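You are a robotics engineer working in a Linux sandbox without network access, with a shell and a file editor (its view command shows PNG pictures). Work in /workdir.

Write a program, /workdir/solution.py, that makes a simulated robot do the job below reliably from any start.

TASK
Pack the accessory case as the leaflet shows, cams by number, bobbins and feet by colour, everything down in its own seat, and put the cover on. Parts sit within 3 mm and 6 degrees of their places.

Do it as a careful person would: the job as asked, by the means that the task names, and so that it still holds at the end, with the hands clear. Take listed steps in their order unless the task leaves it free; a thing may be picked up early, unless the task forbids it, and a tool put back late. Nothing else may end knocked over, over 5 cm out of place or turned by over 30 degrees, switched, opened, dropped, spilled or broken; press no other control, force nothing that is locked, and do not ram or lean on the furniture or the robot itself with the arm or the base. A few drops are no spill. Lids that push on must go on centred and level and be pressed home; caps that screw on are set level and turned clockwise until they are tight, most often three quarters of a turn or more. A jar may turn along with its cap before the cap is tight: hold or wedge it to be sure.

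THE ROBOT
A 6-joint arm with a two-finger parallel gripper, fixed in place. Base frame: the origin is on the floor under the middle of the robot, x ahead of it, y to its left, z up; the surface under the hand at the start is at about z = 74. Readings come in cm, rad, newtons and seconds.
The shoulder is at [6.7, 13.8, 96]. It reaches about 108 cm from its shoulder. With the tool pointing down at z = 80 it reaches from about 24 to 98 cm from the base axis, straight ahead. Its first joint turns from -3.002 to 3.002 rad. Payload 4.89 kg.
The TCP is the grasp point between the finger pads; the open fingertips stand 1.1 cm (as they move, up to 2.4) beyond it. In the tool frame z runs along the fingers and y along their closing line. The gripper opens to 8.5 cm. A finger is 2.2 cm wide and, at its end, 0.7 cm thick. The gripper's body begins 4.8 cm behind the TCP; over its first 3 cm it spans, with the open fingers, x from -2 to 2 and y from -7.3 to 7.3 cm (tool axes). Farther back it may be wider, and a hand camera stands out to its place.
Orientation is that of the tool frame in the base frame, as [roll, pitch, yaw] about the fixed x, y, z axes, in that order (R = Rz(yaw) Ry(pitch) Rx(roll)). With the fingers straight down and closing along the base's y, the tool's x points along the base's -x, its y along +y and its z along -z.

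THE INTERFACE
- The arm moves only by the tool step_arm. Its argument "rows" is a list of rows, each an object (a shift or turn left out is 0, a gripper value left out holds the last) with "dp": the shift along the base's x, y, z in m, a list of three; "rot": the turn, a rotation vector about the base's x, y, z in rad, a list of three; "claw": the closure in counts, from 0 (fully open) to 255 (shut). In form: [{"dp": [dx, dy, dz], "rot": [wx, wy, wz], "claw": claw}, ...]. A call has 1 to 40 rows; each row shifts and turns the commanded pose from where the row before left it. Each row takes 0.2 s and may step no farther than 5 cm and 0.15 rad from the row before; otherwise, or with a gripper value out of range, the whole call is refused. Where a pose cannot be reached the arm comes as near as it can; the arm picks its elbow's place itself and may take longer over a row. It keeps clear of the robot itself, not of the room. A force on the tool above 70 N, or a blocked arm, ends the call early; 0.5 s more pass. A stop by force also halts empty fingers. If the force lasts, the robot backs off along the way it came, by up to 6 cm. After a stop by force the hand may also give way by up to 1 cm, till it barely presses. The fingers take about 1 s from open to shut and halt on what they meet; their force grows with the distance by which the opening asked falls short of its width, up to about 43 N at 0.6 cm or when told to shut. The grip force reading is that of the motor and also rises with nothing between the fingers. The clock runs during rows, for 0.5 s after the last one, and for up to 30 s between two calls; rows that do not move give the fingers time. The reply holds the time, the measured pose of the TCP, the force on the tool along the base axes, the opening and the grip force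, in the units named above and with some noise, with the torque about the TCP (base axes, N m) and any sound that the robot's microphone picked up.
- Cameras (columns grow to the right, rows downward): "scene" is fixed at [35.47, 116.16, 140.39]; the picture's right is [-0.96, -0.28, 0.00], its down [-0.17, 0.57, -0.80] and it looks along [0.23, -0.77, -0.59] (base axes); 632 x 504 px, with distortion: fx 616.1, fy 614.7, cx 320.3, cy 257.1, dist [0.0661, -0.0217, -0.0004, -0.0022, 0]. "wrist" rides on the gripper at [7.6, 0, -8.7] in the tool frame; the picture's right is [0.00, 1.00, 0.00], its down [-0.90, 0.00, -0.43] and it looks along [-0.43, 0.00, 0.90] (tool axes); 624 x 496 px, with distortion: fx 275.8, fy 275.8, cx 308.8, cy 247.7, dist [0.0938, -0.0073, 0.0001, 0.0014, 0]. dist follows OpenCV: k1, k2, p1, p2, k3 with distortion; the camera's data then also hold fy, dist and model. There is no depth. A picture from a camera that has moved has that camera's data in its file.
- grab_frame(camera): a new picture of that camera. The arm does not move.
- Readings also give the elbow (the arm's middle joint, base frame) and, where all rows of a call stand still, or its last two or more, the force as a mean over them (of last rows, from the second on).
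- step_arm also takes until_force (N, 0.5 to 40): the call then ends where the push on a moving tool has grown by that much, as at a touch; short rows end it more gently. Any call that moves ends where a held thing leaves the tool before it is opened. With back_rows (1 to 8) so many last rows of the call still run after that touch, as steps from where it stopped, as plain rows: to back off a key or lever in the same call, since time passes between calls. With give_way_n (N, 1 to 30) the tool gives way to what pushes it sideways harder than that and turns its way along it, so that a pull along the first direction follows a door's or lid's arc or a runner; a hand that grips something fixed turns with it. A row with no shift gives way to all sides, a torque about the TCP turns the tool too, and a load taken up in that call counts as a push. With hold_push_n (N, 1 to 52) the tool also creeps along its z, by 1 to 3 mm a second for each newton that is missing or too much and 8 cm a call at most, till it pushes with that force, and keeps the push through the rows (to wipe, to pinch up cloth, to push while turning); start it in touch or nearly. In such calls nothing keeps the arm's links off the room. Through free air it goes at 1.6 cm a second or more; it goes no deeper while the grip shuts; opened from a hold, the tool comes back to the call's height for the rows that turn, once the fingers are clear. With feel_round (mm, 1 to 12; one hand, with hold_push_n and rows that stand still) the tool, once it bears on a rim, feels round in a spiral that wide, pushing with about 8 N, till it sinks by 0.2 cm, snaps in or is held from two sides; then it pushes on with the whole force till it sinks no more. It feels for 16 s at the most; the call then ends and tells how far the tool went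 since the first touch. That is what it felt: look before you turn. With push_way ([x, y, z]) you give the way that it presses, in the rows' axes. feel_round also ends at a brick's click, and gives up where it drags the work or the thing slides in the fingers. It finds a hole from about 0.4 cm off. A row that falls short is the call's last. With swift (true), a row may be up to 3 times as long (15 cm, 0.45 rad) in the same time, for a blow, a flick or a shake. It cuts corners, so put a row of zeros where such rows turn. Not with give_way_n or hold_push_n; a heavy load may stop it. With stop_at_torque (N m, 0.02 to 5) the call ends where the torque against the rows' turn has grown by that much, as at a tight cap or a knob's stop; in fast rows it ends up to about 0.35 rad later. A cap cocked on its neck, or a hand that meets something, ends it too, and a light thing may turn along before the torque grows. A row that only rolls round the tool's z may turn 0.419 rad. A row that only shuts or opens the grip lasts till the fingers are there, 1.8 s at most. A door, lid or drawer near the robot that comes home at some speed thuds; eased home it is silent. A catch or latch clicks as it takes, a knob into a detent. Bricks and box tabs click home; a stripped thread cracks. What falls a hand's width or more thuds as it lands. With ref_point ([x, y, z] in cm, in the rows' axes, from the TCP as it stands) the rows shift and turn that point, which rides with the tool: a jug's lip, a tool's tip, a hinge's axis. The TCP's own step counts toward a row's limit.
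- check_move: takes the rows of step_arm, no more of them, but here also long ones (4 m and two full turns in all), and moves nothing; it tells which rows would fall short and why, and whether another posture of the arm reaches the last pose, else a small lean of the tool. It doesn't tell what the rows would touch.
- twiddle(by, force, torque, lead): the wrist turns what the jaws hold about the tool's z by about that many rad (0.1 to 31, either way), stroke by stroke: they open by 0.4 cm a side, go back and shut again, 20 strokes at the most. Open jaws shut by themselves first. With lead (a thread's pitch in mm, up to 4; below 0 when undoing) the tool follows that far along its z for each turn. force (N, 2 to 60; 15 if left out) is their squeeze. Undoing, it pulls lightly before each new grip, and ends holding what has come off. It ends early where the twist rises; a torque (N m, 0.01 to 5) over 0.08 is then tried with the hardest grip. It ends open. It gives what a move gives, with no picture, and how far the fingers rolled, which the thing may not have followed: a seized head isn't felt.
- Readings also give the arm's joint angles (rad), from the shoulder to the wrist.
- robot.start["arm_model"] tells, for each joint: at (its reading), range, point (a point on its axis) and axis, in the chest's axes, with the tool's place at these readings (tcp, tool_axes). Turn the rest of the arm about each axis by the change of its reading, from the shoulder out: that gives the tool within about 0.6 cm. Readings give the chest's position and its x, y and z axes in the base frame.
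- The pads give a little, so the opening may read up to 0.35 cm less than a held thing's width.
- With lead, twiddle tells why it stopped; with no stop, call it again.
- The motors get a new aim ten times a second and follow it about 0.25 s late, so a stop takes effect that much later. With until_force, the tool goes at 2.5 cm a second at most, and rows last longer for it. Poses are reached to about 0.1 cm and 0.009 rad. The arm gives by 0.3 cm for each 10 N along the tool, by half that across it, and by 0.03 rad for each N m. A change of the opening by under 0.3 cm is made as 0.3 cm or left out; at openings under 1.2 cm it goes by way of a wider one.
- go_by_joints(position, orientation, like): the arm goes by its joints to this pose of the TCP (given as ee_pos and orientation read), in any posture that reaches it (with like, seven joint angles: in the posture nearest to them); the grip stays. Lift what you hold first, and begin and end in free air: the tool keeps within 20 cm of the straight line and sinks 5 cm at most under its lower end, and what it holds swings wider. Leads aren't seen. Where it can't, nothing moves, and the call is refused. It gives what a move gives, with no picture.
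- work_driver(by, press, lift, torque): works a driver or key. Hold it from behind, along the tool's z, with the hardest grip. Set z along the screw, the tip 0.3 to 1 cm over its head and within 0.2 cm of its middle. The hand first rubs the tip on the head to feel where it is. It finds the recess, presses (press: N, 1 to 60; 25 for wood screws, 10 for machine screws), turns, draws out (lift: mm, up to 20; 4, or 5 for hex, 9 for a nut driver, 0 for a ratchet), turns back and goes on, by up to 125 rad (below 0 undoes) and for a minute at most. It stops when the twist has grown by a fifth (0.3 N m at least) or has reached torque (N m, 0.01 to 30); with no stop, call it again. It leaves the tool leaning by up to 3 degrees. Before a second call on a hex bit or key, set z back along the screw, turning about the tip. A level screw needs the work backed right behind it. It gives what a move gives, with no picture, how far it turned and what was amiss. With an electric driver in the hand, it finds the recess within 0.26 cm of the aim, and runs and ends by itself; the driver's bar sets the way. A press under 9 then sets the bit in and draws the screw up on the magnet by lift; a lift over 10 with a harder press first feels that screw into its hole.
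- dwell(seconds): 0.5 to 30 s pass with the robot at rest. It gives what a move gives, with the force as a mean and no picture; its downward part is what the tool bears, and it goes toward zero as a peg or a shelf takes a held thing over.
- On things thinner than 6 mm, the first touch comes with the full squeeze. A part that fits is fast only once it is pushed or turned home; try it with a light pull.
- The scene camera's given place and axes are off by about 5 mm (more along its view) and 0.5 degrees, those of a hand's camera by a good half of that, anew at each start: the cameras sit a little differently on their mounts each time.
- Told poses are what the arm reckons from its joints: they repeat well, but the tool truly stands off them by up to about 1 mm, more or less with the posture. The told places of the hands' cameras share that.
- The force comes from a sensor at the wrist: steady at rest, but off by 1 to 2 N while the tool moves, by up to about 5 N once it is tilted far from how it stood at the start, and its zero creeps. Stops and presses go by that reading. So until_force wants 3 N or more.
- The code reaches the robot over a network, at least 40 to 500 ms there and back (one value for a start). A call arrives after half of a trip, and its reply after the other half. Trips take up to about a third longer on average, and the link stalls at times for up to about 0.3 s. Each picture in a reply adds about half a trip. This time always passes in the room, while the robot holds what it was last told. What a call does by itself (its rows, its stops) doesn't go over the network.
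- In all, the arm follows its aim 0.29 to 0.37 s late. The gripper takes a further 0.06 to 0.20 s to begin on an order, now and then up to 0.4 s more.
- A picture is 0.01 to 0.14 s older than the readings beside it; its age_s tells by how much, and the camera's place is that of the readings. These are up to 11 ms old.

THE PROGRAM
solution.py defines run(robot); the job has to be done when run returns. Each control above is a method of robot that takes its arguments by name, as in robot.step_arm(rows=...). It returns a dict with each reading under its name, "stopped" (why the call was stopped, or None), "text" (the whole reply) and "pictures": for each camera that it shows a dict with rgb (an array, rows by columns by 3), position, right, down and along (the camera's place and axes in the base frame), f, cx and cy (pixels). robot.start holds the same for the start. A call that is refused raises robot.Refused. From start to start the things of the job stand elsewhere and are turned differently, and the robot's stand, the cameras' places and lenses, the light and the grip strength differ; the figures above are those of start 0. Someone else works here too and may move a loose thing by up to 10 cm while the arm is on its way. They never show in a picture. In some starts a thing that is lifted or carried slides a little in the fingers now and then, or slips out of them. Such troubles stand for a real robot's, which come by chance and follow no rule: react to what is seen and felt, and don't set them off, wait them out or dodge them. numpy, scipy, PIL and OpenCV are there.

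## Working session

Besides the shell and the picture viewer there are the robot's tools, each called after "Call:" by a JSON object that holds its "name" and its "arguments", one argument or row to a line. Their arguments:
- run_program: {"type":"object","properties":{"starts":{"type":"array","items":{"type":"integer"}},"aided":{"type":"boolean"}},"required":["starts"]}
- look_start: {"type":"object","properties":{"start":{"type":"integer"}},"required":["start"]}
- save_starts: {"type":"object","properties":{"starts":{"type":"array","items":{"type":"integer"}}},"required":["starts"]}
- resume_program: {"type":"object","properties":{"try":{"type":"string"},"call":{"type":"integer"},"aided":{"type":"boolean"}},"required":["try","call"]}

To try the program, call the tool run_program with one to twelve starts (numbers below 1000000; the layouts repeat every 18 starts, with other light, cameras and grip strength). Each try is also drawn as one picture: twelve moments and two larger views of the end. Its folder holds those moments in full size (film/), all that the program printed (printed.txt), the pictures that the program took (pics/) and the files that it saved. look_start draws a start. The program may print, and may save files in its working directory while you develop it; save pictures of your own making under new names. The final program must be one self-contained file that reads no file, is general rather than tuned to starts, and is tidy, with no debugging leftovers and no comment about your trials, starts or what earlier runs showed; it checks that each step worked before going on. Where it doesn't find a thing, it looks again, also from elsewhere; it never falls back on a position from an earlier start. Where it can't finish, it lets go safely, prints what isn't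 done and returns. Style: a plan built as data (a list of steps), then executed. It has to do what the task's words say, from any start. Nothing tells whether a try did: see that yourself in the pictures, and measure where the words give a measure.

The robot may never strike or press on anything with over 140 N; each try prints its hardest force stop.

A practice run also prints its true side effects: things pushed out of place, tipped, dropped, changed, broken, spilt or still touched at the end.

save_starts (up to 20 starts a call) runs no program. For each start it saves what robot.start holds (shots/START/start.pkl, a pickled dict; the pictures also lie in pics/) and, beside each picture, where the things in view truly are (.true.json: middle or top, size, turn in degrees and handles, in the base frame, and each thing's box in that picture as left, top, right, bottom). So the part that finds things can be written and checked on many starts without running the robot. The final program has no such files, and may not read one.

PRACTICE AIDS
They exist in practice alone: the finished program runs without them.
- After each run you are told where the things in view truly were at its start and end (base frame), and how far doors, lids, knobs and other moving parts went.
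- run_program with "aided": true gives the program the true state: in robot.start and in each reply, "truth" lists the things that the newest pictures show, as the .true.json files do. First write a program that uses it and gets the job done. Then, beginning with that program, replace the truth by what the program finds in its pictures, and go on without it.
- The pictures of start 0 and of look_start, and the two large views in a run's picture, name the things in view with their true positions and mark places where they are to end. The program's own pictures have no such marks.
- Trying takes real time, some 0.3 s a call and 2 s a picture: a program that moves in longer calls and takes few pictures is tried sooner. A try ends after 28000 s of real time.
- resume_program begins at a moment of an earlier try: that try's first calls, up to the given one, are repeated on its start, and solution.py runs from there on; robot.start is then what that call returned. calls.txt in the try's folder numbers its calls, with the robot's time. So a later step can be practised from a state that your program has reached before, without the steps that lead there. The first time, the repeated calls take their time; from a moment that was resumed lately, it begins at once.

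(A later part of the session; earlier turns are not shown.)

```bash
cd /workdir && cat src/p5_world.py src/p6_finder.py
```

```text
# --------------------------------------------------------------------------------------- the room

class World:
    """What is known of the bench: things maps a name to a shape and its pose."""

    TRAVEL_HEIGHT = 6.4

    def __init__(self, arm):
        self.arm = arm
        self.things, self.skins, self.changes = {}, {}, 0

    def put(self, name, shape, T):
        self.changes += 1
        self.things[name] = (shape, T)
        skin = carry(T, shape.skin)
        self.skins[name] = (skin, skin.min(0), skin.max(0))

    def drop(self, name):
        self.changes += 1
        self.things.pop(name, None)
        self.skins.pop(name, None)

    def move_tray(self, T):
        """Give the tray a new pose; what lies on it goes along."""
        change = T @ inv(self.pose("tray"))
        for name in [name for name, (_, P) in self.things.items() if name in KINDS and self.over_tray(P[:3, 3], 0)]:
            self.put(name, KINDS[name].shape, change @ self.pose(name))
        self.put("tray", TRAY, T)

    def pose(self, name):
        return self.things[name][1]

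    def others(self, *skip):
        return [thing for name, thing in self.things.items() if name not in skip]

    def over_tray(self, point, radius):
        return (abs(carry(inv(self.pose("tray")), point)) - TRAY.vertices.max(0))[:2].max() < radius

    def floors(self, point, radius):
        """The heights of the tray, the board and the table, as far as they lie within a radius of a point."""
        board = self.pose("board")
        outside = (abs(carry(inv(board), point)) - BOARD.vertices.max(0))[:2].max()
        shown = [(self.pose("tray")[2, 3], self.over_tray(point, radius)),
                 (board[2, 3], outside < radius and not self.over_tray(point, -radius)),
                 (board[2, 3] - BOARD_HEIGHT, outside > -radius)]
        return [height for height, near in shown if near]

    def clearance(self, body, T, skip=(), far=3.0):
        """How far a shape at this pose is from the table and the things, up to far."""
        tips = carry(T, body.vertices)
        low, high = tips.min(0) - far, tips.max(0) + far
        least = min(far, tips[:, 2].min() - self.pose("board")[2, 3] + BOARD_HEIGHT)
        near = [np.zeros((0, 3))]
        for name, (shape, P) in self.things.items():
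            skin, skin_low, skin_high = self.skins[name]
            if name in skip or (skin_low > high).any() or (skin_high < low).any():
                continue
            close = tips[((tips > skin_low - far) & (tips < skin_high + far)).all(1)]
            if len(close):
                least = min(least, shape.distance(carry(inv(P), close)).min())
            near.append(skin[((skin > low) & (skin < high)).all(1)])
        near = carry(inv(T), np.vstack(near))
        for solid in body.solids:
            close = near[((near > solid.points.min(0) - least) & (near < solid.points.max(0) + least)).all(1)]
            if len(close):
                least = min(least, solid.distance(close).min())
        return float(least)

    def reaches(self, tool, near=None):
        """The joint angles for this pose, if the wrist and the forearm then keep off the furniture."""
        joints = self.arm.solve(tool, near)
        if joints is not None:
            points = self.arm.forward(joints)[1]
            points = np.vstack([np.linspace(points[2], points[3], 4), points[4:]])
            tall = [thing for name, thing in self.things.items() if name in FURNITURE or name == "cover"]
            if all(shape.distance(carry(inv(T), points)).min() > 8 for shape, T in tall):
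                return joints
        return None

    def viewpoints(self, target, distance, azimuth, slope, mount, skip=()):
        """Poses of the open hand from which the camera sees the target, those nearest the wished direction first."""
        options = [(abs(aside) + 1.5 * abs(tip) + lean + 0.04 * back, azimuth + aside, slope + tip, lean, distance + back)
                   for aside in np.arange(-12, 12) * np.pi / 12 for tip in (0, -0.25, 0.25, 0.5)
                   for lean in (0, 0.25, 0.5) for back in (0, 6, 14) if lean - 0.1 < slope + tip < 1.1]
        around = target + 1.3 * np.array([X, -X, Y, -Y, Z]) + Z * 0.4
        for _, az, slope, lean, distance in sorted(options):
            R = turn(Z * az) @ turn(-Y * (max(0.0, slope - 0.42) + lean)) @ DOWN
            eye = target - distance * np.array([np.sin(slope) * np.cos(az), np.sin(slope) * np.sin(az), -np.cos(slope)])
            tool = pose(eye - R @ mount[:3, 3], R)
            if (np.allclose(self.raised(tool, OPEN_GAP), tool) and self.clearance(hand_shape(OPEN_GAP), tool) > 2.5
                    and self.reaches(tool) is not None
                    and not any(shape.hides(carry(inv(T), around), carry(inv(T), eye), 0).any()
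                                for shape, T in self.others("board", "tray", *skip))):
                yield tool

    def raised(self, tool, gap, load=None, extra=0.0):
        """The pose lifted till the hand and its load, a (shape, pose in the tool frame), pass over all parts."""
        bodies = [(hand_shape(gap), np.eye(4))] + ([load] if load else [])
        lowest = min(carry(tool @ hold, shape.vertices)[:, 2].min() for shape, hold in bodies)
        return shifted(tool, Z * max(0, self.pose("board")[2, 3] + self.TRAVEL_HEIGHT + extra - lowest))

    def hover(self, tool, gap, load=None):
        """The pose lifted till nothing stands between the fingers or near the load."""
        tool = self.raised(tool, gap, load)
        bodies = [(hand_shape(0), np.eye(4))] + ([load] if load else [])
        for _ in range(12):
            if all(self.clearance(shape, tool @ hold, (), 0.8) >= 0.8 for shape, hold in bodies):
                break
            tool = shifted(tool, Z * 0.7)
        return tool

    def route(self, goal, gap, load=None):
        """Poses that lead up, across and down to the goal."""
        start, first, last = self.arm.aim, self.arm.joints, self.reaches(goal)
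        if last is None:
            raise Trouble("the place is out of reach")
        bodies = [(hand_shape(gap), np.eye(4))] + ([load] if load else [])

        def room(T):
            return min(self.clearance(shape, T @ hold) for shape, hold in bodies)

        shift = goal[:3, 3] - start[:3, 3]
        n = int(max(norm(shift) / 3.5, abs(last - first)[3:].sum() / 0.13,
                    norm(rotvec(goal[:3, :3] @ start[:3, :3].T)) / 0.1)) + 1
        shares = np.cumsum(np.minimum(1, 0.5 * np.minimum(np.arange(1, n + 3), np.arange(n + 2, 0, -1))))
        across = [pose(start[:3, 3] + s * shift, self.arm.forward(first + s * (last - first))[0][:3, :3])
                  for s in shares[:-1] / shares[-1]]
        preferred = 5 if load is None and norm(shift) > 12 else 0
        for extra in sorted((0, 1.5, 3, 5, 7, 10, 14, 19), key=lambda extra: extra != preferred):
            way = [self.raised(T, gap, load, extra) for T in [start] + across + [goal]]
            wanted = min(1.5, 0.8 * room(way[0]), 0.8 * room(way[-1]))
            if all(room(T) >= wanted for T in way):
                legs = [(a, b) for a, b in zip([start] + way, way + [goal]) if not np.allclose(a, b)]
                poses = [T for a, b in legs for T in line(a, b, 2.5 if norm((b - a)[:2, 3]) < 0.1 else 4.5)] or [goal]
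                joints = first
                for T in poses:
                    joints = None if joints is None else self.reaches(T, joints)
                if joints is not None:
                    return poses
        raise Trouble("there is no free way")


# --------------------------------------------------------------------------------- finding things

def likeness(seen, paint, hue=0.17, light=0.4):
    """How well tones suit a paint that may lie in shade or be paled by glare (0 to 1)."""
    own = tones(PAINTS[paint])
    share = np.clip(seen[..., :2] @ own[:2] / (own[:2] @ own[:2] + 1e-3), 0.65, 1.1)
    brighter = (seen[..., 2] - own[2]) / 0.6
    return np.exp(-0.5 * (norm(seen[..., :2] - share[..., None] * own[:2]) / hue) ** 2
                  - 0.5 * ((brighter - np.clip(brighter, -light, light / 2)) / 0.3) ** 2)


def about_middle(kind, T, x):
    """The pose T, shifted by x[:3] and turned by x[3:6] about the thing's middle."""
    middle = carry(T, kind.shape.middle)
    return pose(middle + x[:3], turn(x[3:6])) @ shifted(T, -middle)


class Finder:
    """Finds the things in pictures of the hand camera."""

    SURE, FAIR, LIKELY = 0.5, 0.42, 0.33
    SEEN = 0.4

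    def __init__(self, world):
        self.world = world
        self.balance = np.ones(3)

    def set_balance(self, views):
        """Take the colour cast from the tray's plate."""
        bare = carry(self.world.pose("tray"), corners(np.arange(-10, 10, 0.5), (-2.0, 1.7, 5.8), (0,)))
        seen = np.vstack([view.sample(view.pixels(bare[view.sees(bare)])) for view in views])
        self.balance = np.array(PAINTS["plate"]) / np.median(seen, 0)

    def study(self, view):
        """Note the picture's tones under even light, and how unlike the floor around it each pixel is."""
        if view.tones is not None:
            return
        seen = tones(view.rgb * self.balance)
        size = seen.shape[1::-1]
        small = cv2.resize(seen, None, fx=0.25, fy=0.25, interpolation=cv2.INTER_AREA)
        mat = view.area(self.world.pose("board"), 15.0, 39.5, (0,))
        board = view.area(self.world.pose("board"), 15.6, 40.1, (-BOARD_HEIGHT, 0))
        floors = (("wood", ~mat), ("mat", board), ("plate", view.area(self.world.pose("tray"), 10.7, 6.7, (0,))))
        distance, light = np.full(seen.shape[:2], 9, np.float32), np.zeros(seen.shape[:2], np.float32)
        for paint, mask in floors:
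            own = tones(PAINTS[paint])
            floor, scale = np.zeros_like(small) + own, np.array([0.1, 0.1, 0.5])
            inside = cv2.resize(mask.astype(np.float32), small.shape[1::-1], interpolation=cv2.INTER_AREA)
            for _ in range(3):
                weight = (inside * np.exp(-0.5 * norm((small - floor) / scale) ** 2))[..., None].astype(np.float32)
                floor = ((cv2.GaussianBlur(weight * small, (0, 0), 4) + 1e-3 * own)
                         / (cv2.GaussianBlur(weight, (0, 0), 4)[..., None] + 1e-3))
                scale = np.array([0.06, 0.06, 0.2])
            floor = cv2.resize(floor, size)
            off = seen - floor
            here = np.hypot(norm(off[..., :2]) / 0.11, off[..., 2] / np.where(off[..., 2] < 0, 0.42, 0.25))
            distance[mask] = np.minimum(distance, here)[mask]
            light[mask] = np.clip(floor[..., 2] - own[2], -0.45, 0.2)[mask]
        view.tones = seen - light[..., None] * Z.astype(np.float32)
        view.unusual = distance ** 4 / (distance ** 4 + 1)
        rim = board & ~mat
        view.unusual[rim] *= 1 - 0.7 * likeness(view.tones[rim], "wood", 0.2, 1.2)

    def open_pixels(self, view, name):
        """1 where the picture shows neither the hand nor a known thing other than the one named."""
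        if view.free[0] != (name, self.world.changes):
            view.free = ((name, self.world.changes), self.mask(view, name))
        return view.free[1]

    def mask(self, view, name):
        mask = np.ones(view.rgb.shape[:2], np.uint8)
        for solid in hand_shape(view.gap, False).solids:
            view.shade(mask, carry(view.tool, solid.points), 0)
        for other, (shape, T) in self.world.things.items():
            if other == "tray":
                patches = [solid for solid in shape.solids[1:] if solid.paint != "plate"]
                rim = np.zeros_like(mask)
                for solid, value in zip(shape.solids, (1, 0)):
                    view.shade(rim, carry(T, solid.points), value)
                mask[rim > 0] = 0
                for solid in patches:
                    view.shade(mask, carry(T, solid.points), 0)
            elif other not in (name, "board"):
                for points in ([shape.skin] if shape.radius > 5 else [solid.points for solid in shape.solids]):
                    view.shade(mask, carry(T, points), 0)
        return cv2.erode(mask, np.ones((7, 7))).astype(np.float32)

    def evidence(self, kind, view):
        """For each of the kind's paints: up to 1 where a pixel shows it, down to -1 where it shows the floor."""
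        self.study(view)
        free = self.open_pixels(view, kind.name)
        return np.stack([free * (view.unusual * (0.8 + 1.2 * likeness(view.tones, paint, 0.22, 0.8)) - 1)
                         for paint in kind.shape.paints], -1).astype(np.float32)

    def spots(self, kind, evidence):
        """Places where the kind's colours show, the strongest first."""
        found, board = [], self.world.pose("board")
        weights = np.sqrt(list(kind.shape.paints.values()))
        for view, maps in evidence.items():
            scale = view.focal[0] / (view.camera[2, 3] - board[2, 3])
            blurred = cv2.GaussianBlur(np.maximum(maps, 0), (0, 0), 0.45 * kind.shape.radius * scale)
            strength = np.exp(np.average(np.log(np.atleast_3d(blurred) + 0.005), -1, weights))
            peaks = (strength == ndimage.maximum_filter(strength, 15)) & (strength > 0.025)
            for v, u in np.argwhere(peaks):
                ray = view.ray((u, v))
                reach = (board[2, 3] + 0.7 * kind.shape.middle[2] - view.camera[2, 3]) / min(ray[2], -0.01)
                spot = view.camera[:3, 3] + reach * ray
                x, y, _ = carry(inv(board), spot)
                if reach < 55 and -50 < x < 32 and abs(y) < 60:
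                    found.append((strength[v, u], spot))
        return [spot for _, spot in sorted(found, key=lambda item: -item[0])]

    def witnesses(self, kind, views, point):
        """The pictures that show a place best."""
        around = point + 0.6 * kind.shape.radius * np.array([X, -X, Y, -Y, 0 * Z, 0.5 * Z])
        others = self.world.others(kind.name, "board", "tray")
        worth = [view.sees(around, others).mean() ** 3 * 30 / norm(point - view.camera[:3, 3]) for view in views]
        return [views[k] for k in np.argsort(worth)[::-1][:3] if worth[k] > 0.3 * max(worth) > 0.02]

    def attitudes(self, kind, anyhow):
        """Poses with the middle over the origin: at rest on the floor or, with anyhow, turned every way."""
        if anyhow:
            k = np.arange(60)
            height = 1 - (k + 0.5) / 30
            downs = np.c_[np.sqrt(1 - height ** 2) * np.cos(2.4 * k), np.sqrt(1 - height ** 2) * np.sin(2.4 * k), height]
            if kind.round:
                downs = [(0, np.sin(a), -np.cos(a)) for a in np.arange(0, 3.0 if kind.flip is None else 1.6, 0.26)]
        for rest in kind.rests(downs if anyhow else kind.downs):
            count = 1 if kind.round and abs(rest[2, 2]) > 0.99 else 16 if anyhow else 24
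            for yaw in np.arange(count) * 2 * np.pi / count:
                yield pose(R=turn(Z * yaw)) @ rest

    def levels(self, kind, point, radius):
        """The heights at which the kind can rest about a point."""
        levels = self.world.floors(point, radius)
        return levels + [self.world.pose("board")[2, 3] + kind.stand] * (kind.stand > 0)

    def guesses(self, kind, evidence, views, spot, anyhow):
        """The poses near a spot whose outlines cover the kind's colours best."""
        shape, half = kind.shape, 22
        cell = shape.radius / (half - 2)
        steps = np.arange(-19, 20) * 1.5 * cell
        levels = self.levels(kind, spot, 3)
        places = corners(spot[0] + steps, spot[1] + steps, min(levels) + np.arange(0, 3.7, 0.3) if anyhow else levels)
        frames = []
        for view in views:
            along = unit(spot - view.camera[:3, 3])
            right = unit(np.cross(view.camera[:3, 1], along))
            back = inv(pose(view.camera[:3, 3], np.c_[right, np.cross(along, right), along]))
            depth = norm(spot - view.camera[:3, 3])
            across = np.arange(-3 * half, 3 * half + 1) * cell
            uv = view.pixels(carry(inv(back), np.stack(np.broadcast_arrays(across, across[:, None], depth), -1)))
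            patch = view.sample(uv, evidence[view]) * view.inside(uv)[..., None]
            frames.append((patch.astype(np.float32), back, depth / cell))

        def flat(points, back, focal):
            points = carry(back, points)
            return points[:, :2] / points[:, 2:] * focal

        found, lookups, colours = [], {}, list(shape.paints)
        for attitude in self.attitudes(kind, anyhow):
            height = round(carry(attitude, shape.middle)[2], 1)
            T, total = shifted(attitude, spot - Z * height), 0
            for k, (patch, back, focal) in enumerate(frames):
                look = np.zeros((2 * half + 1, 2 * half + 1, len(colours)), np.float32)
                for solid in sorted(shape.solids, key=lambda solid: -carry(back @ T, solid.middle)[2]):
                    fill(look, flat(solid.points, back @ T, focal) + half,
                         [float(paint == solid.paint) for paint in colours])
                if (k, height) not in lookups:
                    at = np.clip(flat(places + Z * height, back, focal).round() + 2 * half, 0, 4 * half).astype(int)
                    lookups[k, height] = at[:, 1] * (4 * half + 1) + at[:, 0]
                total = total + cv2.matchTemplate(patch, look, cv2.TM_CCORR).ravel()[lookups[k, height]]
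            found.append((total.max(), shifted(attitude, places[total.argmax()])))
        best = []
        for worth, T in sorted(found, key=lambda item: -item[0]):
            if worth <= 0 or len(best) == (8 if anyhow else 5):
                break
            if all(kind.difference(T, other)[1] > 0.45 for other in best):
                best.append(T)
        return best

    def fit(self, kind, views, T, spread, reaches):
        others = self.world.others(kind.name, "board", "tray")
        x, share, count = fit_edges([Sighting(view, kind.shape, lambda x, view=view: (view.camera, about_middle(kind, T, x)), others)
                                     for view in views], spread, reaches)
        return about_middle(kind, T, x), share * min(1, count / (25 * len(views)))

    def outline(self, kind, view, T):
        """A picture of the thing at this pose that holds the numbers of its paints, from 1."""
        self.study(view)
        label = np.zeros(view.rgb.shape[:2], np.uint8)
        for solid in sorted(kind.shape.solids, key=lambda solid: -norm(carry(T, solid.middle) - view.camera[:3, 3])):
            view.shade(label, carry(T, solid.points), list(kind.shape.paints).index(solid.paint) + 1)
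        return label

    def contrast(self, kind, views, T):
        """How much more unlike the floor the pictures are inside the thing's outline than just outside it."""
        marks = []
        for view in views:
            inside, free = np.minimum(self.outline(kind, view, T), 1), self.open_pixels(view, kind.name)
            around = cv2.dilate(inside, np.ones((13, 13))) - cv2.dilate(inside, np.ones((5, 5)))
            if (inside * free).sum() > 10:
                marks.append(np.average(view.unusual, weights=inside * free) - (view.unusual * free)[around > 0].mean())
        return max(0.0, np.mean(marks)) if marks else 0.0

    def colour(self, kind, views, T):
        """How well the colours inside the thing's outline suit its paints (0 to 1)."""
        marks = []
        for view in views:
            label = self.outline(kind, view, T)
            for solid in hand_shape(view.gap, False).solids:
                view.shade(label, carry(view.tool, solid.points), 0)
            mark = count = 0
            for k, paint in enumerate(kind.shape.paints):
                seen = view.tones[cv2.erode((label == k + 1).astype(np.uint8), np.ones((3, 3))) > 0]
                if len(seen) > 8:
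                    lit = seen[np.argsort(seen[:, 2])[len(seen) * 4 // 10:len(seen) * 9 // 10]].mean(0)
                    mark, count = mark + len(seen) ** 0.5 * likeness(lit, paint), count + len(seen) ** 0.5
            if count:
                marks.append(mark / count)
        return (max(marks) + np.mean(marks)) / 2 if marks else 0.0

    def read_numeral(self, kind, views, T):
        """The pose turned about its own z so that the number is where the pictures show it."""
        x, y, z = kind.numeral
        rings = np.array([carry(T, circle(0, 0, z, np.hypot(x, y) + dr, 72)) for dr in (-0.2, -0.1, 0, 0.1, 0.2)])
        ink = np.zeros(72)
        for view in views:
            seen = view.sees(rings.reshape(-1, 3)).reshape(5, 72)
            if seen.any():
                light = np.log(view.sample(view.pixels(rings))[..., 1] + 12)
                ink += (seen * np.clip(abs(light - np.median(light[seen])) - 0.1, 0, 0.5)).sum(0)
        peak = ndimage.gaussian_filter1d(ink, 3, mode="wrap").argmax()
        return T @ pose(R=turn(Z * ((peak + 0.5) * np.pi / 36 - np.arctan2(y, x))))

    def window_suits(self, kind, views, T):
        """False where the pictures show a foot's sole with a window that it should not have, or without its own."""
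        marks = []
        for view in views:
            eye = carry(inv(T), view.camera[:3, 3])
            points = corners((-0.33, 0.33), (-1.28, -0.78, -0.25), (0.26 if eye[2] > 0 else -0.01,))
            if abs(unit(eye)[2]) > 0.35 and (view.sees(carry(T, points)) & ~kind.shape.hides(points, eye, -0.01)).all():
                seen = view.sample(view.pixels(carry(T, points)), view.tones).reshape(2, 3, 3)
                marks.append(norm(seen[:, 1] - (seen[:, 0] + seen[:, 2]) / 2).mean())
        return not marks or (np.mean(marks) > 0.07) == kind.window

    def agreement(self, kind, views, T, share):
        """How well a pose agrees with the pictures (0 to 1), given the share of its edges that they show."""
        on_tray = self.world.over_tray(carry(T, kind.shape.middle), 0.5)
        colour = self.colour(kind, views, T)
        score = (share * colour * (share if on_tray else self.contrast(kind, views, T))) ** 0.5 * share ** 0.25
        return score * (1 if kind.window is None or self.window_suits(kind, views, T) else 0.5)

    def track(self, kind, views, T, reaches=(6, 4, 3, 2, 1.5), yaw=0.15):
        """Fit a pose that is nearly right, at the same height. Returns it and the share of its edges that show."""
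        return self.fit(kind, views, T, [0.3, 0.3, FIXED, FIXED, FIXED, yaw], reaches)

    def gauge(self, kind, views, T):
        """As track, but the height and the tilt are measured too."""
        return self.fit(kind, views, T, [0.3, 0.3, 0.3, 0.2, 0.2, 0.15], (4, 3, 3, 2, 1.5))

    def shows_through(self, kind, views, T):
        """The share of the tray's edges behind a thing at this pose that the pictures show all the same."""
        tray, marks = self.world.pose("tray"), []
        for view in views:
            points, uv, normals = view.edges(TRAY, tray, self.world.others(kind.name, "board", "tray"))
            behind = kind.shape.hides(carry(inv(T) @ tray, points), carry(inv(T), view.camera[:3, 3]), -0.12)
            miss, clear = view.nearest_edges(uv[behind], normals[behind], 1.5)
            marks += list(clear * np.exp(-(miss / 1.3) ** 2))
        return np.mean(marks) if marks else 0.4

    def verify(self, kind, views, T):
        """The pose of a part that should be at T on the tray, measured anew; None if the pictures do not show it."""
        level, share = self.track(kind, views, T, (3, 2, 1.5))
        if len(views) > 1:
            tilted, better = self.gauge(kind, views, T)
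            if better > share + 0.06:
                level, share = tilted, better - 0.06
        return level if share - 0.4 * self.shows_through(kind, views, level) > 0.25 else None

    def refine(self, kind, views, T, anyhow=False):
        """Fit a rough pose to the pictures. Returns it and its agreement."""
        tilt = 0.3 if anyhow else FIXED
        T, share = self.fit(kind, views, T, [0.5, 0.5, 0.4 if len(views) > 1 else FIXED, tilt, tilt, 0.3], (5, 4, 3, 2))
        if kind.numeral and T[2, 2] > 0.7:
            T = self.read_numeral(kind, views, T)
        bottom = carry(T, kind.shape.vertices)[:, 2].min()
        level = min(self.levels(kind, carry(T, kind.shape.middle), 1), key=lambda level: abs(level - bottom))
        resting = abs(level - bottom) < 0.3 and not anyhow
        T = shifted(T, Z * (level - bottom) * resting)
        T, share = self.fit(kind, views, T, [0.3, 0.3, FIXED if resting else 0.2, tilt, tilt, 0.2], (3, 2, 1.5))
        return T, self.agreement(kind, views, T, share) * (1 if resting else 0.9)

    def findings(self, kind, views, near, anyhow):
        """The best pose and its agreement at each of the likeliest places, or at those near a point."""
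        evidence = {view: self.evidence(kind, view) for view in views}
        spots, tried = self.spots(kind, evidence), []
        if near is not None:
            spots = [spot for spot in spots if norm((spot - near)[:2]) < 4] + [near]
        for spot in spots:
            if len(tried) < 5 and all(norm(spot - other) > kind.shape.radius for other in tried):
                tried.append(spot)
                witnesses = self.witnesses(kind, views, spot)
                guesses = self.guesses(kind, evidence, witnesses, spot, anyhow) if witnesses else []
                if guesses:
                    yield max((self.refine(kind, witnesses, T, anyhow) for T in guesses), key=lambda found: found[1])

    def search(self, kind, views, near=None, anyhow=False):
        """The kind's likeliest pose in the pictures, and how well it agrees with them."""
        best = (None, 0.0)
        for number, found in enumerate(self.findings(kind, views, near, anyhow)):
            best = max(best, found, key=lambda found: found[1])
            if best[1] > self.SURE and number > 0:
                break
        return best

    def leads(self, kind, views):
        """The places that are worth a closer look, the best first."""
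        found = sorted(self.findings(kind, views, None, False), key=lambda found: -found[1])
        return [carry(T, kind.shape.middle) for T, score in found[:3] if score > 0.2]

    def is_bare(self, views, points):
        """Whether the picture that shows some points of the floor best shows nothing but floor there."""
        views = [view for view in views if view.sees(points, self.world.others("board")).all()]
        if not views:
            return False
        view = min(views, key=lambda view: norm(points[0] - view.camera[:3, 3]))
        self.study(view)
        return (view.sample(view.pixels(points), view.unusual) > 0.5).sum() < 2
```

```bash
cd /workdir && cat src/p7_planner.py src/p8_scout.py
```

```text
# ------------------------------------------------------------------------------- choosing a grip

@dataclass
class Transfer:
    """One grip that takes a thing to a goal.

    approach: the tool's pose in the thing's frame before the fingers close, and opening their gap then.
    hold: the thing's pose in the tool frame once they have closed.
    goal: its pose at the end, in the frame of the thing named by onto.
    """
    grip: Grip
    approach: np.ndarray
    opening: float
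    hold: np.ndarray
    goal: np.ndarray
    onto: str


def grasps(grip):
    """Tool poses in the thing's frame, in all directions about the closing line."""
    for y in circle(0, 0, 0, 1, 24, -np.pi / 24, 47 * np.pi / 24) if grip.axis is None else (grip.axis, -grip.axis):
        for k in range(24):
            z = turn(y * k * np.pi / 12) @ -Z
            yield pose(grip.point + z * (grip.depth - tip_reach(grip.width)), np.c_[np.cross(y, z), y, z])


def rough_grips(kind, T):
    """Grips across the thing as it lies, closing along all level directions."""
    centre, usual = kind.shape.centre_of_mass, kind.grips[0]
    least = np.ptp(kind.shape.vertices, axis=0).min() - usual.squeeze
    for axis in circle(0, 0, 0, 1, 12, 0, np.pi) @ T[:3, :3]:
        offsets = kind.shape.skin - centre
        spans = offsets[abs(offsets @ np.cross(T[2, :3], axis)) < PAD_HALF + 0.3] @ axis
        width = float(np.ptp(spans))
        if width < OPEN_GAP - 1:
            yield Grip(centre + axis * (spans.min() + width / 2), axis, width, 0.6, width - least, True)


class Planner:
    """Chooses transfers. failed maps a thing's name to the approaches that did not work."""

    RELEASE = 0.55
    ALL_ROUND = np.arange(24) * np.pi / 12
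    SHIFTS = np.array(sorted(corners((0, -0.3, 0.3, -0.6, 0.6, -0.9, 0.9), (0,), -np.arange(6) * 0.15), key=norm))
    SKEWS = [(0,), (0.26, -0.26, 0.52, -0.52, 0.78, -0.78)]

    def __init__(self, world):
        self.world, self.risks, self.failed = world, {}, defaultdict(list)

    def options(self, kind, T, grips, attitudes, most_lean):
        """(cost, grip, tool pose in the thing's frame, attitude at the end) for the grasps that suit both attitudes."""
        for number, grip in enumerate(grips):
            half = grip.width / 2 + 0.8
            shifts = self.SHIFTS[-self.SHIFTS[:, 2] < grip.depth]
            tips = corners((-PAD_HALF, PAD_HALF), (-half, half), (tip_reach(grip.width),)) + shifts[:, None]
            for G in grasps(grip):
                if -T[2, :3] @ G[:3, 2] < np.cos(most_lean) or abs(T[2, :3] @ G[:3, 1]) > 0.6:
                    continue
                base = 0.3 * (grip.width if grip.rough else number) + 0.02 * norm(rotvec(inv(self.world.arm.aim) @ T @ G))
                base += sum(0.4 * np.exp(-(norm(rotvec(inv(G) @ old)) / 0.4) ** 2) for old in self.failed[kind.name])
                for extra, end in attitudes(G):
                    ups = np.array([T[2, :3], end[2, :3]])
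                    leans, slants = np.arccos(np.clip(-ups @ G[:3, 2], -1, 1)), abs(ups @ G[:3, 1])
                    if leans.max() <= most_lean and slants.max() <= 0.6:
                        cost = base + extra + leans ** 2 @ (1, 1.5) + 3 * slants @ slants
                        clear = ((carry(G, tips) @ ups.T).min(1) > (kind.shape.vertices @ ups.T).min(0) + 0.12).all(1)
                        for shift in shifts[clear][:5]:
                            yield cost + 0.4 * shift @ shift, grip, G @ pose(shift), end

    def risk(self, tool, gap, load=None, skip=()):
        """A cost for how near the hand comes to things, here and on its way down; infinite where it cannot come."""
        key = (tuple(tool.round(2).ravel()), gap, skip)
        if key not in self.risks:
            risk = 0
            for up, wanted in ((0, 0.25), (1.0, 0.65), (3.0, 0.65)):
                if risk < np.inf:
                    room = self.world.clearance(hand_shape(gap), shifted(tool, Z * up), skip, wanted)
                    risk += 0.4 * (1 - room / wanted) ** 2 if room > 0.12 else np.inf
            if risk < np.inf and any(self.world.reaches(T) is None for T in (self.world.raised(tool, gap, load), tool)):
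                risk = np.inf
            self.risks[key] = risk
        return self.risks[key]

    def approach(self, T, grip, G, skews):
        """The risk, the approach and the opening that suit a grasp best; the pads undo a skew as they close."""
        best, point = (np.inf, None, None), carry(T, grip.point)
        for skew, room in itertools.product(skews, (1.4, 1.0, 0.65)):
            if best[0] > abs(skew) + 0.05:
                tool = pose(point, turn(Z * skew)) @ shifted(T @ G, -point)
                gap = min(OPEN_GAP, grip.width + room)
                best = min(best, (abs(skew) + self.risk(tool, gap), inv(T) @ tool, gap), key=lambda item: item[0])
        return best

    def transfer(self, kind, options, places, onto, skews):
        """The best transfer among the options, or None. places(attitude) gives the costs and poses at the end."""
        T, best, least = self.world.pose(kind.name), None, np.inf
        for cost, grip, G, attitude in sorted(options, key=lambda item: item[0]):
            if cost >= least:
                break
            hold = inv(G)
            if hand_shape(grip.width + 0.3).distance(carry(hold, kind.shape.skin)).min() < 0.08:
                continue
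            risk, approach, opening = self.approach(T, grip, G, skews)
            if cost + risk >= least:
                continue
            ends = [(extra + 0.02 * norm(rotvec(inv(T) @ end)), end) for extra, end in places(attitude)]
            for extra, end in sorted(ends, key=lambda item: item[0]):
                if cost + risk + extra >= least:
                    break
                total = cost + risk + extra + self.risk(end @ G, grip.width + self.RELEASE, (kind.shape, hold), (kind.name,))
                if total < least:
                    best, least = Transfer(grip, approach, opening, hold, inv(self.world.pose(onto)) @ end, onto), total - 0.03
        return best

    def to_pose(self, kind, goal, onto, skews):
        """A transfer to a pose in the frame of the tray or the board."""
        ends = [(0, end) for end in kind.twins(self.world.pose(onto) @ goal)]
        options = self.options(kind, self.world.pose(kind.name), kind.grips, lambda G: ends, 0.6)
        return self.transfer(kind, options, lambda end: [(0, about_middle(kind, end, np.r_[0, 0, 0, Z * spin]))
                                                         for spin in (self.ALL_ROUND if kind.spins else [0])], onto, skews)

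    def to_rest(self, kind, spots, rough, skews):
        """A transfer to a free spot of the board, where the thing stands upright or can be stood up the next time."""
        T, board = self.world.pose(kind.name), self.world.pose("board")

        def attitudes(G):
            for lean in np.arange(-6, 7) * 0.175:
                end = kind.grounded(turn(Y * lean) @ DOWN @ G[:3, :3].T)
                if rough:
                    yield 0, end
                elif kind.rights_itself(end):
                    yield 1.5 * kind.tilt(end) ** 2, end
                elif kind.off_rest(end) < 0.2:
                    yield 3 + 2 * kind.tilt(end), end

        def places(attitude):
            for (number, spot), spin in itertools.product(enumerate(spots), self.ALL_ROUND):
                end = board @ pose(spot, turn(Z * spin)) @ attitude
                if rough or kind.rights_itself(attitude) or abs(end[2, 2]) > 0.99:
                    yield 0.05 * number, end
                elif kind.difference(T, end)[0] > 4 or kind.difference(T, end)[1] > 0.4:
                    top = unit(end[:3, 2] * (1, 1, 0))
                    leaning = turn(Z * np.arctan2(-top[1], -top[0])) @ turn(Y * -0.8) @ DOWN
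                    yield 0.05 * number + self.risk(pose(carry(board, spot) + Z * 3.5, leaning), 3.0, None, (kind.name,)), end

        grips = list(rough_grips(kind, T)) if rough else kind.grips
        return self.transfer(kind, self.options(kind, T, grips, attitudes, 1.15), places, "board", skews)

    def first(self, ways):
        self.risks = {}
        for way, *arguments in ways:
            found = way(*arguments)
            if found:
                return found
        raise Trouble("no grip fits")

    def plan(self, kind, spots, vague):
        """A part's next transfer: to its seat if it stands upright, else to a rest that is better than its own."""
        upright = kind.tilt(self.world.pose(kind.name)) < 0.1
        ways = [way for skews in self.SKEWS
                for way in [(self.to_pose, kind, kind.seat, "tray", skews)] * upright + [(self.to_rest, kind, spots, False, skews)]]
        rough = [(self.to_rest, kind, spots, True, self.SKEWS[0])]
        return self.first(rough + ways if vague or len(self.failed[kind.name]) % 3 == 2 else ways + rough)

    def plan_cover(self, goal, onto):
        return self.first([(self.to_pose, KINDS["cover"], goal, onto, skews) for skews in self.SKEWS])


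# ------------------------------------------------------------------------------ looking and finding

class Scout:
    """Moves the camera about and keeps the world up to date.

    doubts maps each thing that has to be found anew to the place where it may be, or to None.
    load is the (shape, pose in the tool frame) of what the fingers hold.
    """

    SURVEYS = [(0.0, 0.3, [(-13, -28), (-13, 0), (-13, 28), (8, 30), (8, 0), (8, -30)]),
               (0.7, 0.45, [(10, -30), (14, -10), (8, 12), (5, 34), (-10, 36), (-24, 20), (-10, 8), (-24, -5),
                            (-12, -28)])]

    def __init__(self, robot):
        self.robot, self.arm = robot, Arm(robot)
        self.world = World(self.arm)
        self.finder = Finder(self.world)
        self.told_mount = self.mount = inv(self.arm.tool) @ View(robot.start["pictures"]["wrist"]).camera
        self.overview, self.doubts, self.load = [], dict.fromkeys(KINDS), None

    def look(self):
        view = View(self.robot.grab_frame(camera="wrist")["pictures"]["wrist"])
        view.attach(view.camera @ inv(self.told_mount), self.arm.gap, self.mount)
        self.arm.correct(view.tool)
        return view

    def travel(self, goal):
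        self.arm.go(self.world.route(goal, self.arm.gap, self.load))

    def screens(self, view, *skip):
        """All that can hide a thing in a picture."""
        held = [] if self.load is None else [(self.load[0], view.tool @ self.load[1])]
        return self.world.others("board", *skip) + held

    def look_at(self, target, distance, directions, skip=()):
        """Pictures of a place from about these (azimuth, slope) directions, as far as the arm gets there."""
        views = []
        for azimuth, slope in directions:
            for tool in itertools.islice(self.world.viewpoints(target, distance, azimuth, slope, self.mount, skip), 12):
                if all(norm((tool @ self.mount - view.camera)[:3, 3]) > 0.3 * distance for view in views):
                    try:
                        self.travel(tool)
                    except Trouble:
                        continue
                    if self.arm.gap < OPEN_GAP - 0.5:
                        self.arm.fingers(OPEN_GAP)
                    views.append(self.look())
                    break
        return views

    def look_at_tray(self, distance, directions):
        tray = self.world.pose("tray")
        return self.look_at(tray[:3, 3], distance, [(heading(tray) + aside, slope) for aside, slope in directions], KINDS)

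    def survey(self, azimuth, slope, spots):
        board = self.world.pose("board")
        return [view for spot in spots
                for view in self.look_at(carry(board, (*spot, 0)), 32, [(heading(board) + azimuth, slope)], ["cover"])]

    def furnish(self, board):
        self.world.put("board", BOARD, board)
        for name, (shape, at) in FURNITURE.items():
            self.world.put(name, shape, board @ pose((*at, -BOARD_HEIGHT)))

    def spot_tray(self):
        """Find the tray roughly, in the fixed camera's picture or else with the hand camera swung round."""
        views, home = [View(self.robot.start["pictures"]["scene"])], self.arm.aim
        for swing_by in (0.0, 0.5, 1.0, -0.5, None):
            score, tray = find_from_above(views, TRAY, TABLE + BOARD_HEIGHT + TRAY_HEIGHT, 0, "mat", home[:3, 3], 0.5,
                                          np.arange(0, 2 * np.pi, 0.1))
            if score > 0.5:
                self.world.put("tray", TRAY, tray)
                self.furnish(tray @ pose((0, 5.5, -TRAY_HEIGHT), turn(Z * np.pi / 2)))
                return
            if swing_by is not None:
                self.arm.move(pose(R=turn(Z * swing_by)) @ home, 3)
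                views = [self.look()]
        raise Trouble("the tray is not to be seen")

    def find_board(self, views):
        tray, board = self.world.pose("tray"), self.world.pose("board")
        height = tray[2, 3] - TRAY_HEIGHT
        _, rough = find_from_above(views, BOARD, height, 0, "wood", tray[:3, 3], 1.0,
                                   heading(board) + np.arange(-0.3, 0.31, 0.03))
        fits = [fit_big(BOARD, shifted(T, Z * (height - T[2, 3])), views, self.world.others("board", *FURNITURE))
                for T in (board, rough) if T is not None]
        self.furnish(max(fits, key=lambda fit: fit[1])[0])

    def find_cover(self, views):
        """Returns whether the pictures show the cover, flat on the board or else resting on something."""
        shape, board = KINDS["cover"].shape, self.world.pose("board")
        screens = [self.world.things[name] for name in FURNITURE]
        T, share = None, 0
        if views and "cover" in self.world.things and self.world.over_tray(self.world.pose("cover")[:3, 3], 6):
            T, share = self.finder.gauge(KINDS["cover"], views, self.world.pose("cover"))
        for lift in (0, 1.5, 3.5):
            _, rough = find_from_above(views, shape, board[2, 3] + lift, 6.6, "mat", board[:3, 3], 0.5,
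                                       np.arange(0, np.pi, 0.05), screens)
            fit = (None, 0, 0) if rough is None else fit_big(shape, rough, views, screens, level=lift == 0)
            if fit[1] > share + 0.03:
                T, share, _ = fit
            if share > 0.55 and not self.world.over_tray(T[:3, 3], 6):
                break
        if share > Finder.SEEN:
            self.world.put("cover", shape, T)
            self.doubts.pop("cover", None)
        return share > Finder.SEEN

    def watch_cover(self, view):
        """Doubt the cover's place if a picture that should show it does not, since the hand has to keep off it."""
        if "cover" in self.world.things:
            _, share, count = fit_big(*self.world.things["cover"], [view], self.screens(view, "cover"), near=True)
            if count > 80 and share < 0.25:
                self.doubts["cover"] = None

    def calibrate(self):
        """Look at the tray from all round, to find its exact place and the camera's true place on the hand."""
        for aside in (0.0, 0.3):
            views = self.look_at_tray(24, np.array([(0.1, 0.3), (0.8, 0.7), (1.57, 0.15), (2.3, 0.7), (3.1, 0.3)]) + (aside, 0))
            tray = self.world.pose("tray")
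            _, tray = find_from_above(views, TRAY, tray[2, 3], 0, "mat", tray[:3, 3], 0.4,
                                      heading(tray) + np.arange(-0.6, 0.61, 0.03))
            if len(views) > 2 and tray is not None:
                sightings = [Sighting(view, TRAY, lambda x, view=view: (view.camera @ twist(x[6:]), tray @ twist(x)),
                                      self.screens(view, "tray")) for view in views]
                x, share, _ = fit_edges(sightings, [1, 1, 0.5, FIXED, FIXED, 0.1] + [0.4] * 3 + [0.01] * 3,
                                        (12, 8, 6, 4, 3, 2, 2, 1.5))
                if share > 0.45:
                    self.mount = self.mount @ twist(x[6:])
                    self.world.put("tray", TRAY, tray @ twist(x))
                    return views
        raise Trouble("the tray's seats are not to be made out")

    def find_case(self):
        """Find the tray, the board and the cover."""
        self.spot_tray()
        views = self.survey(*self.SURVEYS[0])
        self.find_board(views)
        if not self.find_cover(views):
            self.seek(KINDS["cover"])
        close = self.calibrate()
        self.overview = views + close
        for view in self.overview:
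            view.attach(view.tool, view.gap, self.mount)
        self.find_board(views)
        self.find_cover(self.overview)
        self.finder.set_balance(close)

    def find_parts(self):
        """Find the parts in the overview, the most distinct ones first; look closer where that leaves a doubt."""
        for name in SEARCH_ORDER:
            kind = KINDS[name]
            T, score = self.finder.search(kind, self.overview)
            if score > Finder.LIKELY:
                self.world.put(name, kind.shape, T)
                self.doubts[name] = carry(T, kind.shape.middle)
            if score > Finder.SURE:
                del self.doubts[name]
        for name in SEARCH_ORDER:
            try:
                self.seek(KINDS[name])
            except Trouble as trouble:
                print(f"{name}: {trouble}")

    def in_seat(self, kind):
        """Whether a thing is known to be at its place, all the way down and the right way round."""
        return kind.name not in self.doubts and kind.sits(inv(self.world.pose("tray")) @ self.world.pose(kind.name))

    def doubt(self, kind):
        if kind.name in self.world.things:
            self.doubts[kind.name] = carry(self.world.pose(kind.name), kind.shape.middle)

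    def confirm(self, kind, views):
        """Whether the pictures show a part, which should be in its seat, down in it. If not, it is doubted."""
        tray = self.world.pose("tray")
        if not views or kind.name not in self.world.things or not kind.sits(inv(tray) @ self.world.pose(kind.name)):
            return False
        T = self.finder.verify(kind, views, self.world.pose(kind.name))
        if T is None or not kind.sits(inv(tray) @ T):
            self.doubt(kind)
            return False
        self.doubts.pop(kind.name, None)
        return True

    def inspect(self, kind, point):
        """Look closely at a place from two sides. Returns whether the thing is there."""
        outward = np.arctan2(point[1], point[0])
        views = self.look_at(point, 22, [(outward - 0.9, 0.5), (outward + 0.9, 0.5)], [kind.name])
        if self.confirm(kind, views):
            return True
        found = [self.finder.search(kind, views, point)]
        if views and kind.name in self.world.things and norm(self.world.pose(kind.name)[:3, 3] - point) < 4:
            found.append(self.finder.refine(kind, views, self.world.pose(kind.name), True))
        if max(score for _, score in found) < Finder.SURE + 0.1 and len(views) > 1:
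            found.append(self.finder.search(kind, views, point, True))
        T, score = max(found, key=lambda item: item[1])
        if score > Finder.FAIR:
            if len(views) > 1 and self.world.over_tray(T[:3, 3], 0):
                T, _ = self.finder.gauge(kind, views, T)
            self.world.put(kind.name, kind.shape, T)
            del self.doubts[kind.name]
        return score > Finder.FAIR

    def outlooks(self, hint):
        """Sets of new pictures: about the hint, then of the whole bench."""
        if hint is not None:
            outward = np.arctan2(hint[1], hint[0])
            yield self.look_at(hint, 32, [(outward + 1.0, 0.35), (outward - 1.0, 0.35)], ["cover"])
        for survey in self.SURVEYS:
            yield self.survey(*survey)

    def seek(self, kind):
        """Find a thing if its place is in doubt."""
        if kind.name not in self.doubts:
            return
        hint = self.doubts[kind.name]
        if kind.name == "cover":
            found = any(self.find_cover(views) for views in self.outlooks(hint))
        else:
            found = hint is not None and self.inspect(kind, hint) or any(
                self.inspect(kind, point) for views in self.outlooks(hint) for point in self.finder.leads(kind, views))
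        if not found:
            raise Trouble("it is not to be found")

    def follow_tray(self, views, unless_within=0.0):
        """Fit the tray anew, since it is loose; if it has gone from its place, look for it from higher up."""
        old = self.world.pose("tray")
        T, share, count = fit_big(TRAY, old, views, self.screens(views[0], "tray") if views else [], near=True)
        for _ in range(2):
            if share < Finder.SEEN or count < 100:
                self.arm.move(shifted(self.arm.aim, Z * 7), 2.5)
                view = self.look()
                screens = self.screens(view, "tray", *PARTS)
                _, rough = find_from_above([view], TRAY, old[2, 3], 0, "mat", old[:3, 3], 0.4,
                                           np.arange(0, 2 * np.pi, 0.05), screens)
                T, share, count = fit_big(TRAY, old if rough is None else rough, [view], screens)
        if share < Finder.SEEN or count < 100:
            raise Trouble("the tray is not to be seen")
        if abs(carry(T, TRAY.vertices) - carry(old, TRAY.vertices)).max() > unless_within:
            self.world.move_tray(T)

    def free_spots(self, kind):
        """A few bare places on the board, in its frame, that are easy to reach and not far from the thing."""
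        board, spots = self.world.pose("board"), []
        probe = turned((0.3, 4.5, 6, 4.5, None))
        disc = np.vstack([circle(0, 0, 0, r, 16) for r in (0.7, 1.8, 3.0)])
        thing = self.world.pose(kind.name)[:3, 3] if self.load is None else self.arm.tool[:3, 3]

        def effort(spot):
            point = carry(board, spot)
            return 0.25 * norm(point - thing) + abs(norm(point[:2]) - 68)

        for spot in sorted(corners(np.arange(-11, 10, 2), np.arange(-35, 36, 2), (0,)), key=effort):
            T = board @ pose(spot)
            if (all(norm(spot - other) > 9 for other in spots) and self.world.clearance(probe, T, (kind.name,), 0.2) > 0
                    and self.finder.is_bare(self.overview, carry(T, disc))):
                spots.append(spot)
                if len(spots) == 3:
                    break
        return spots
```

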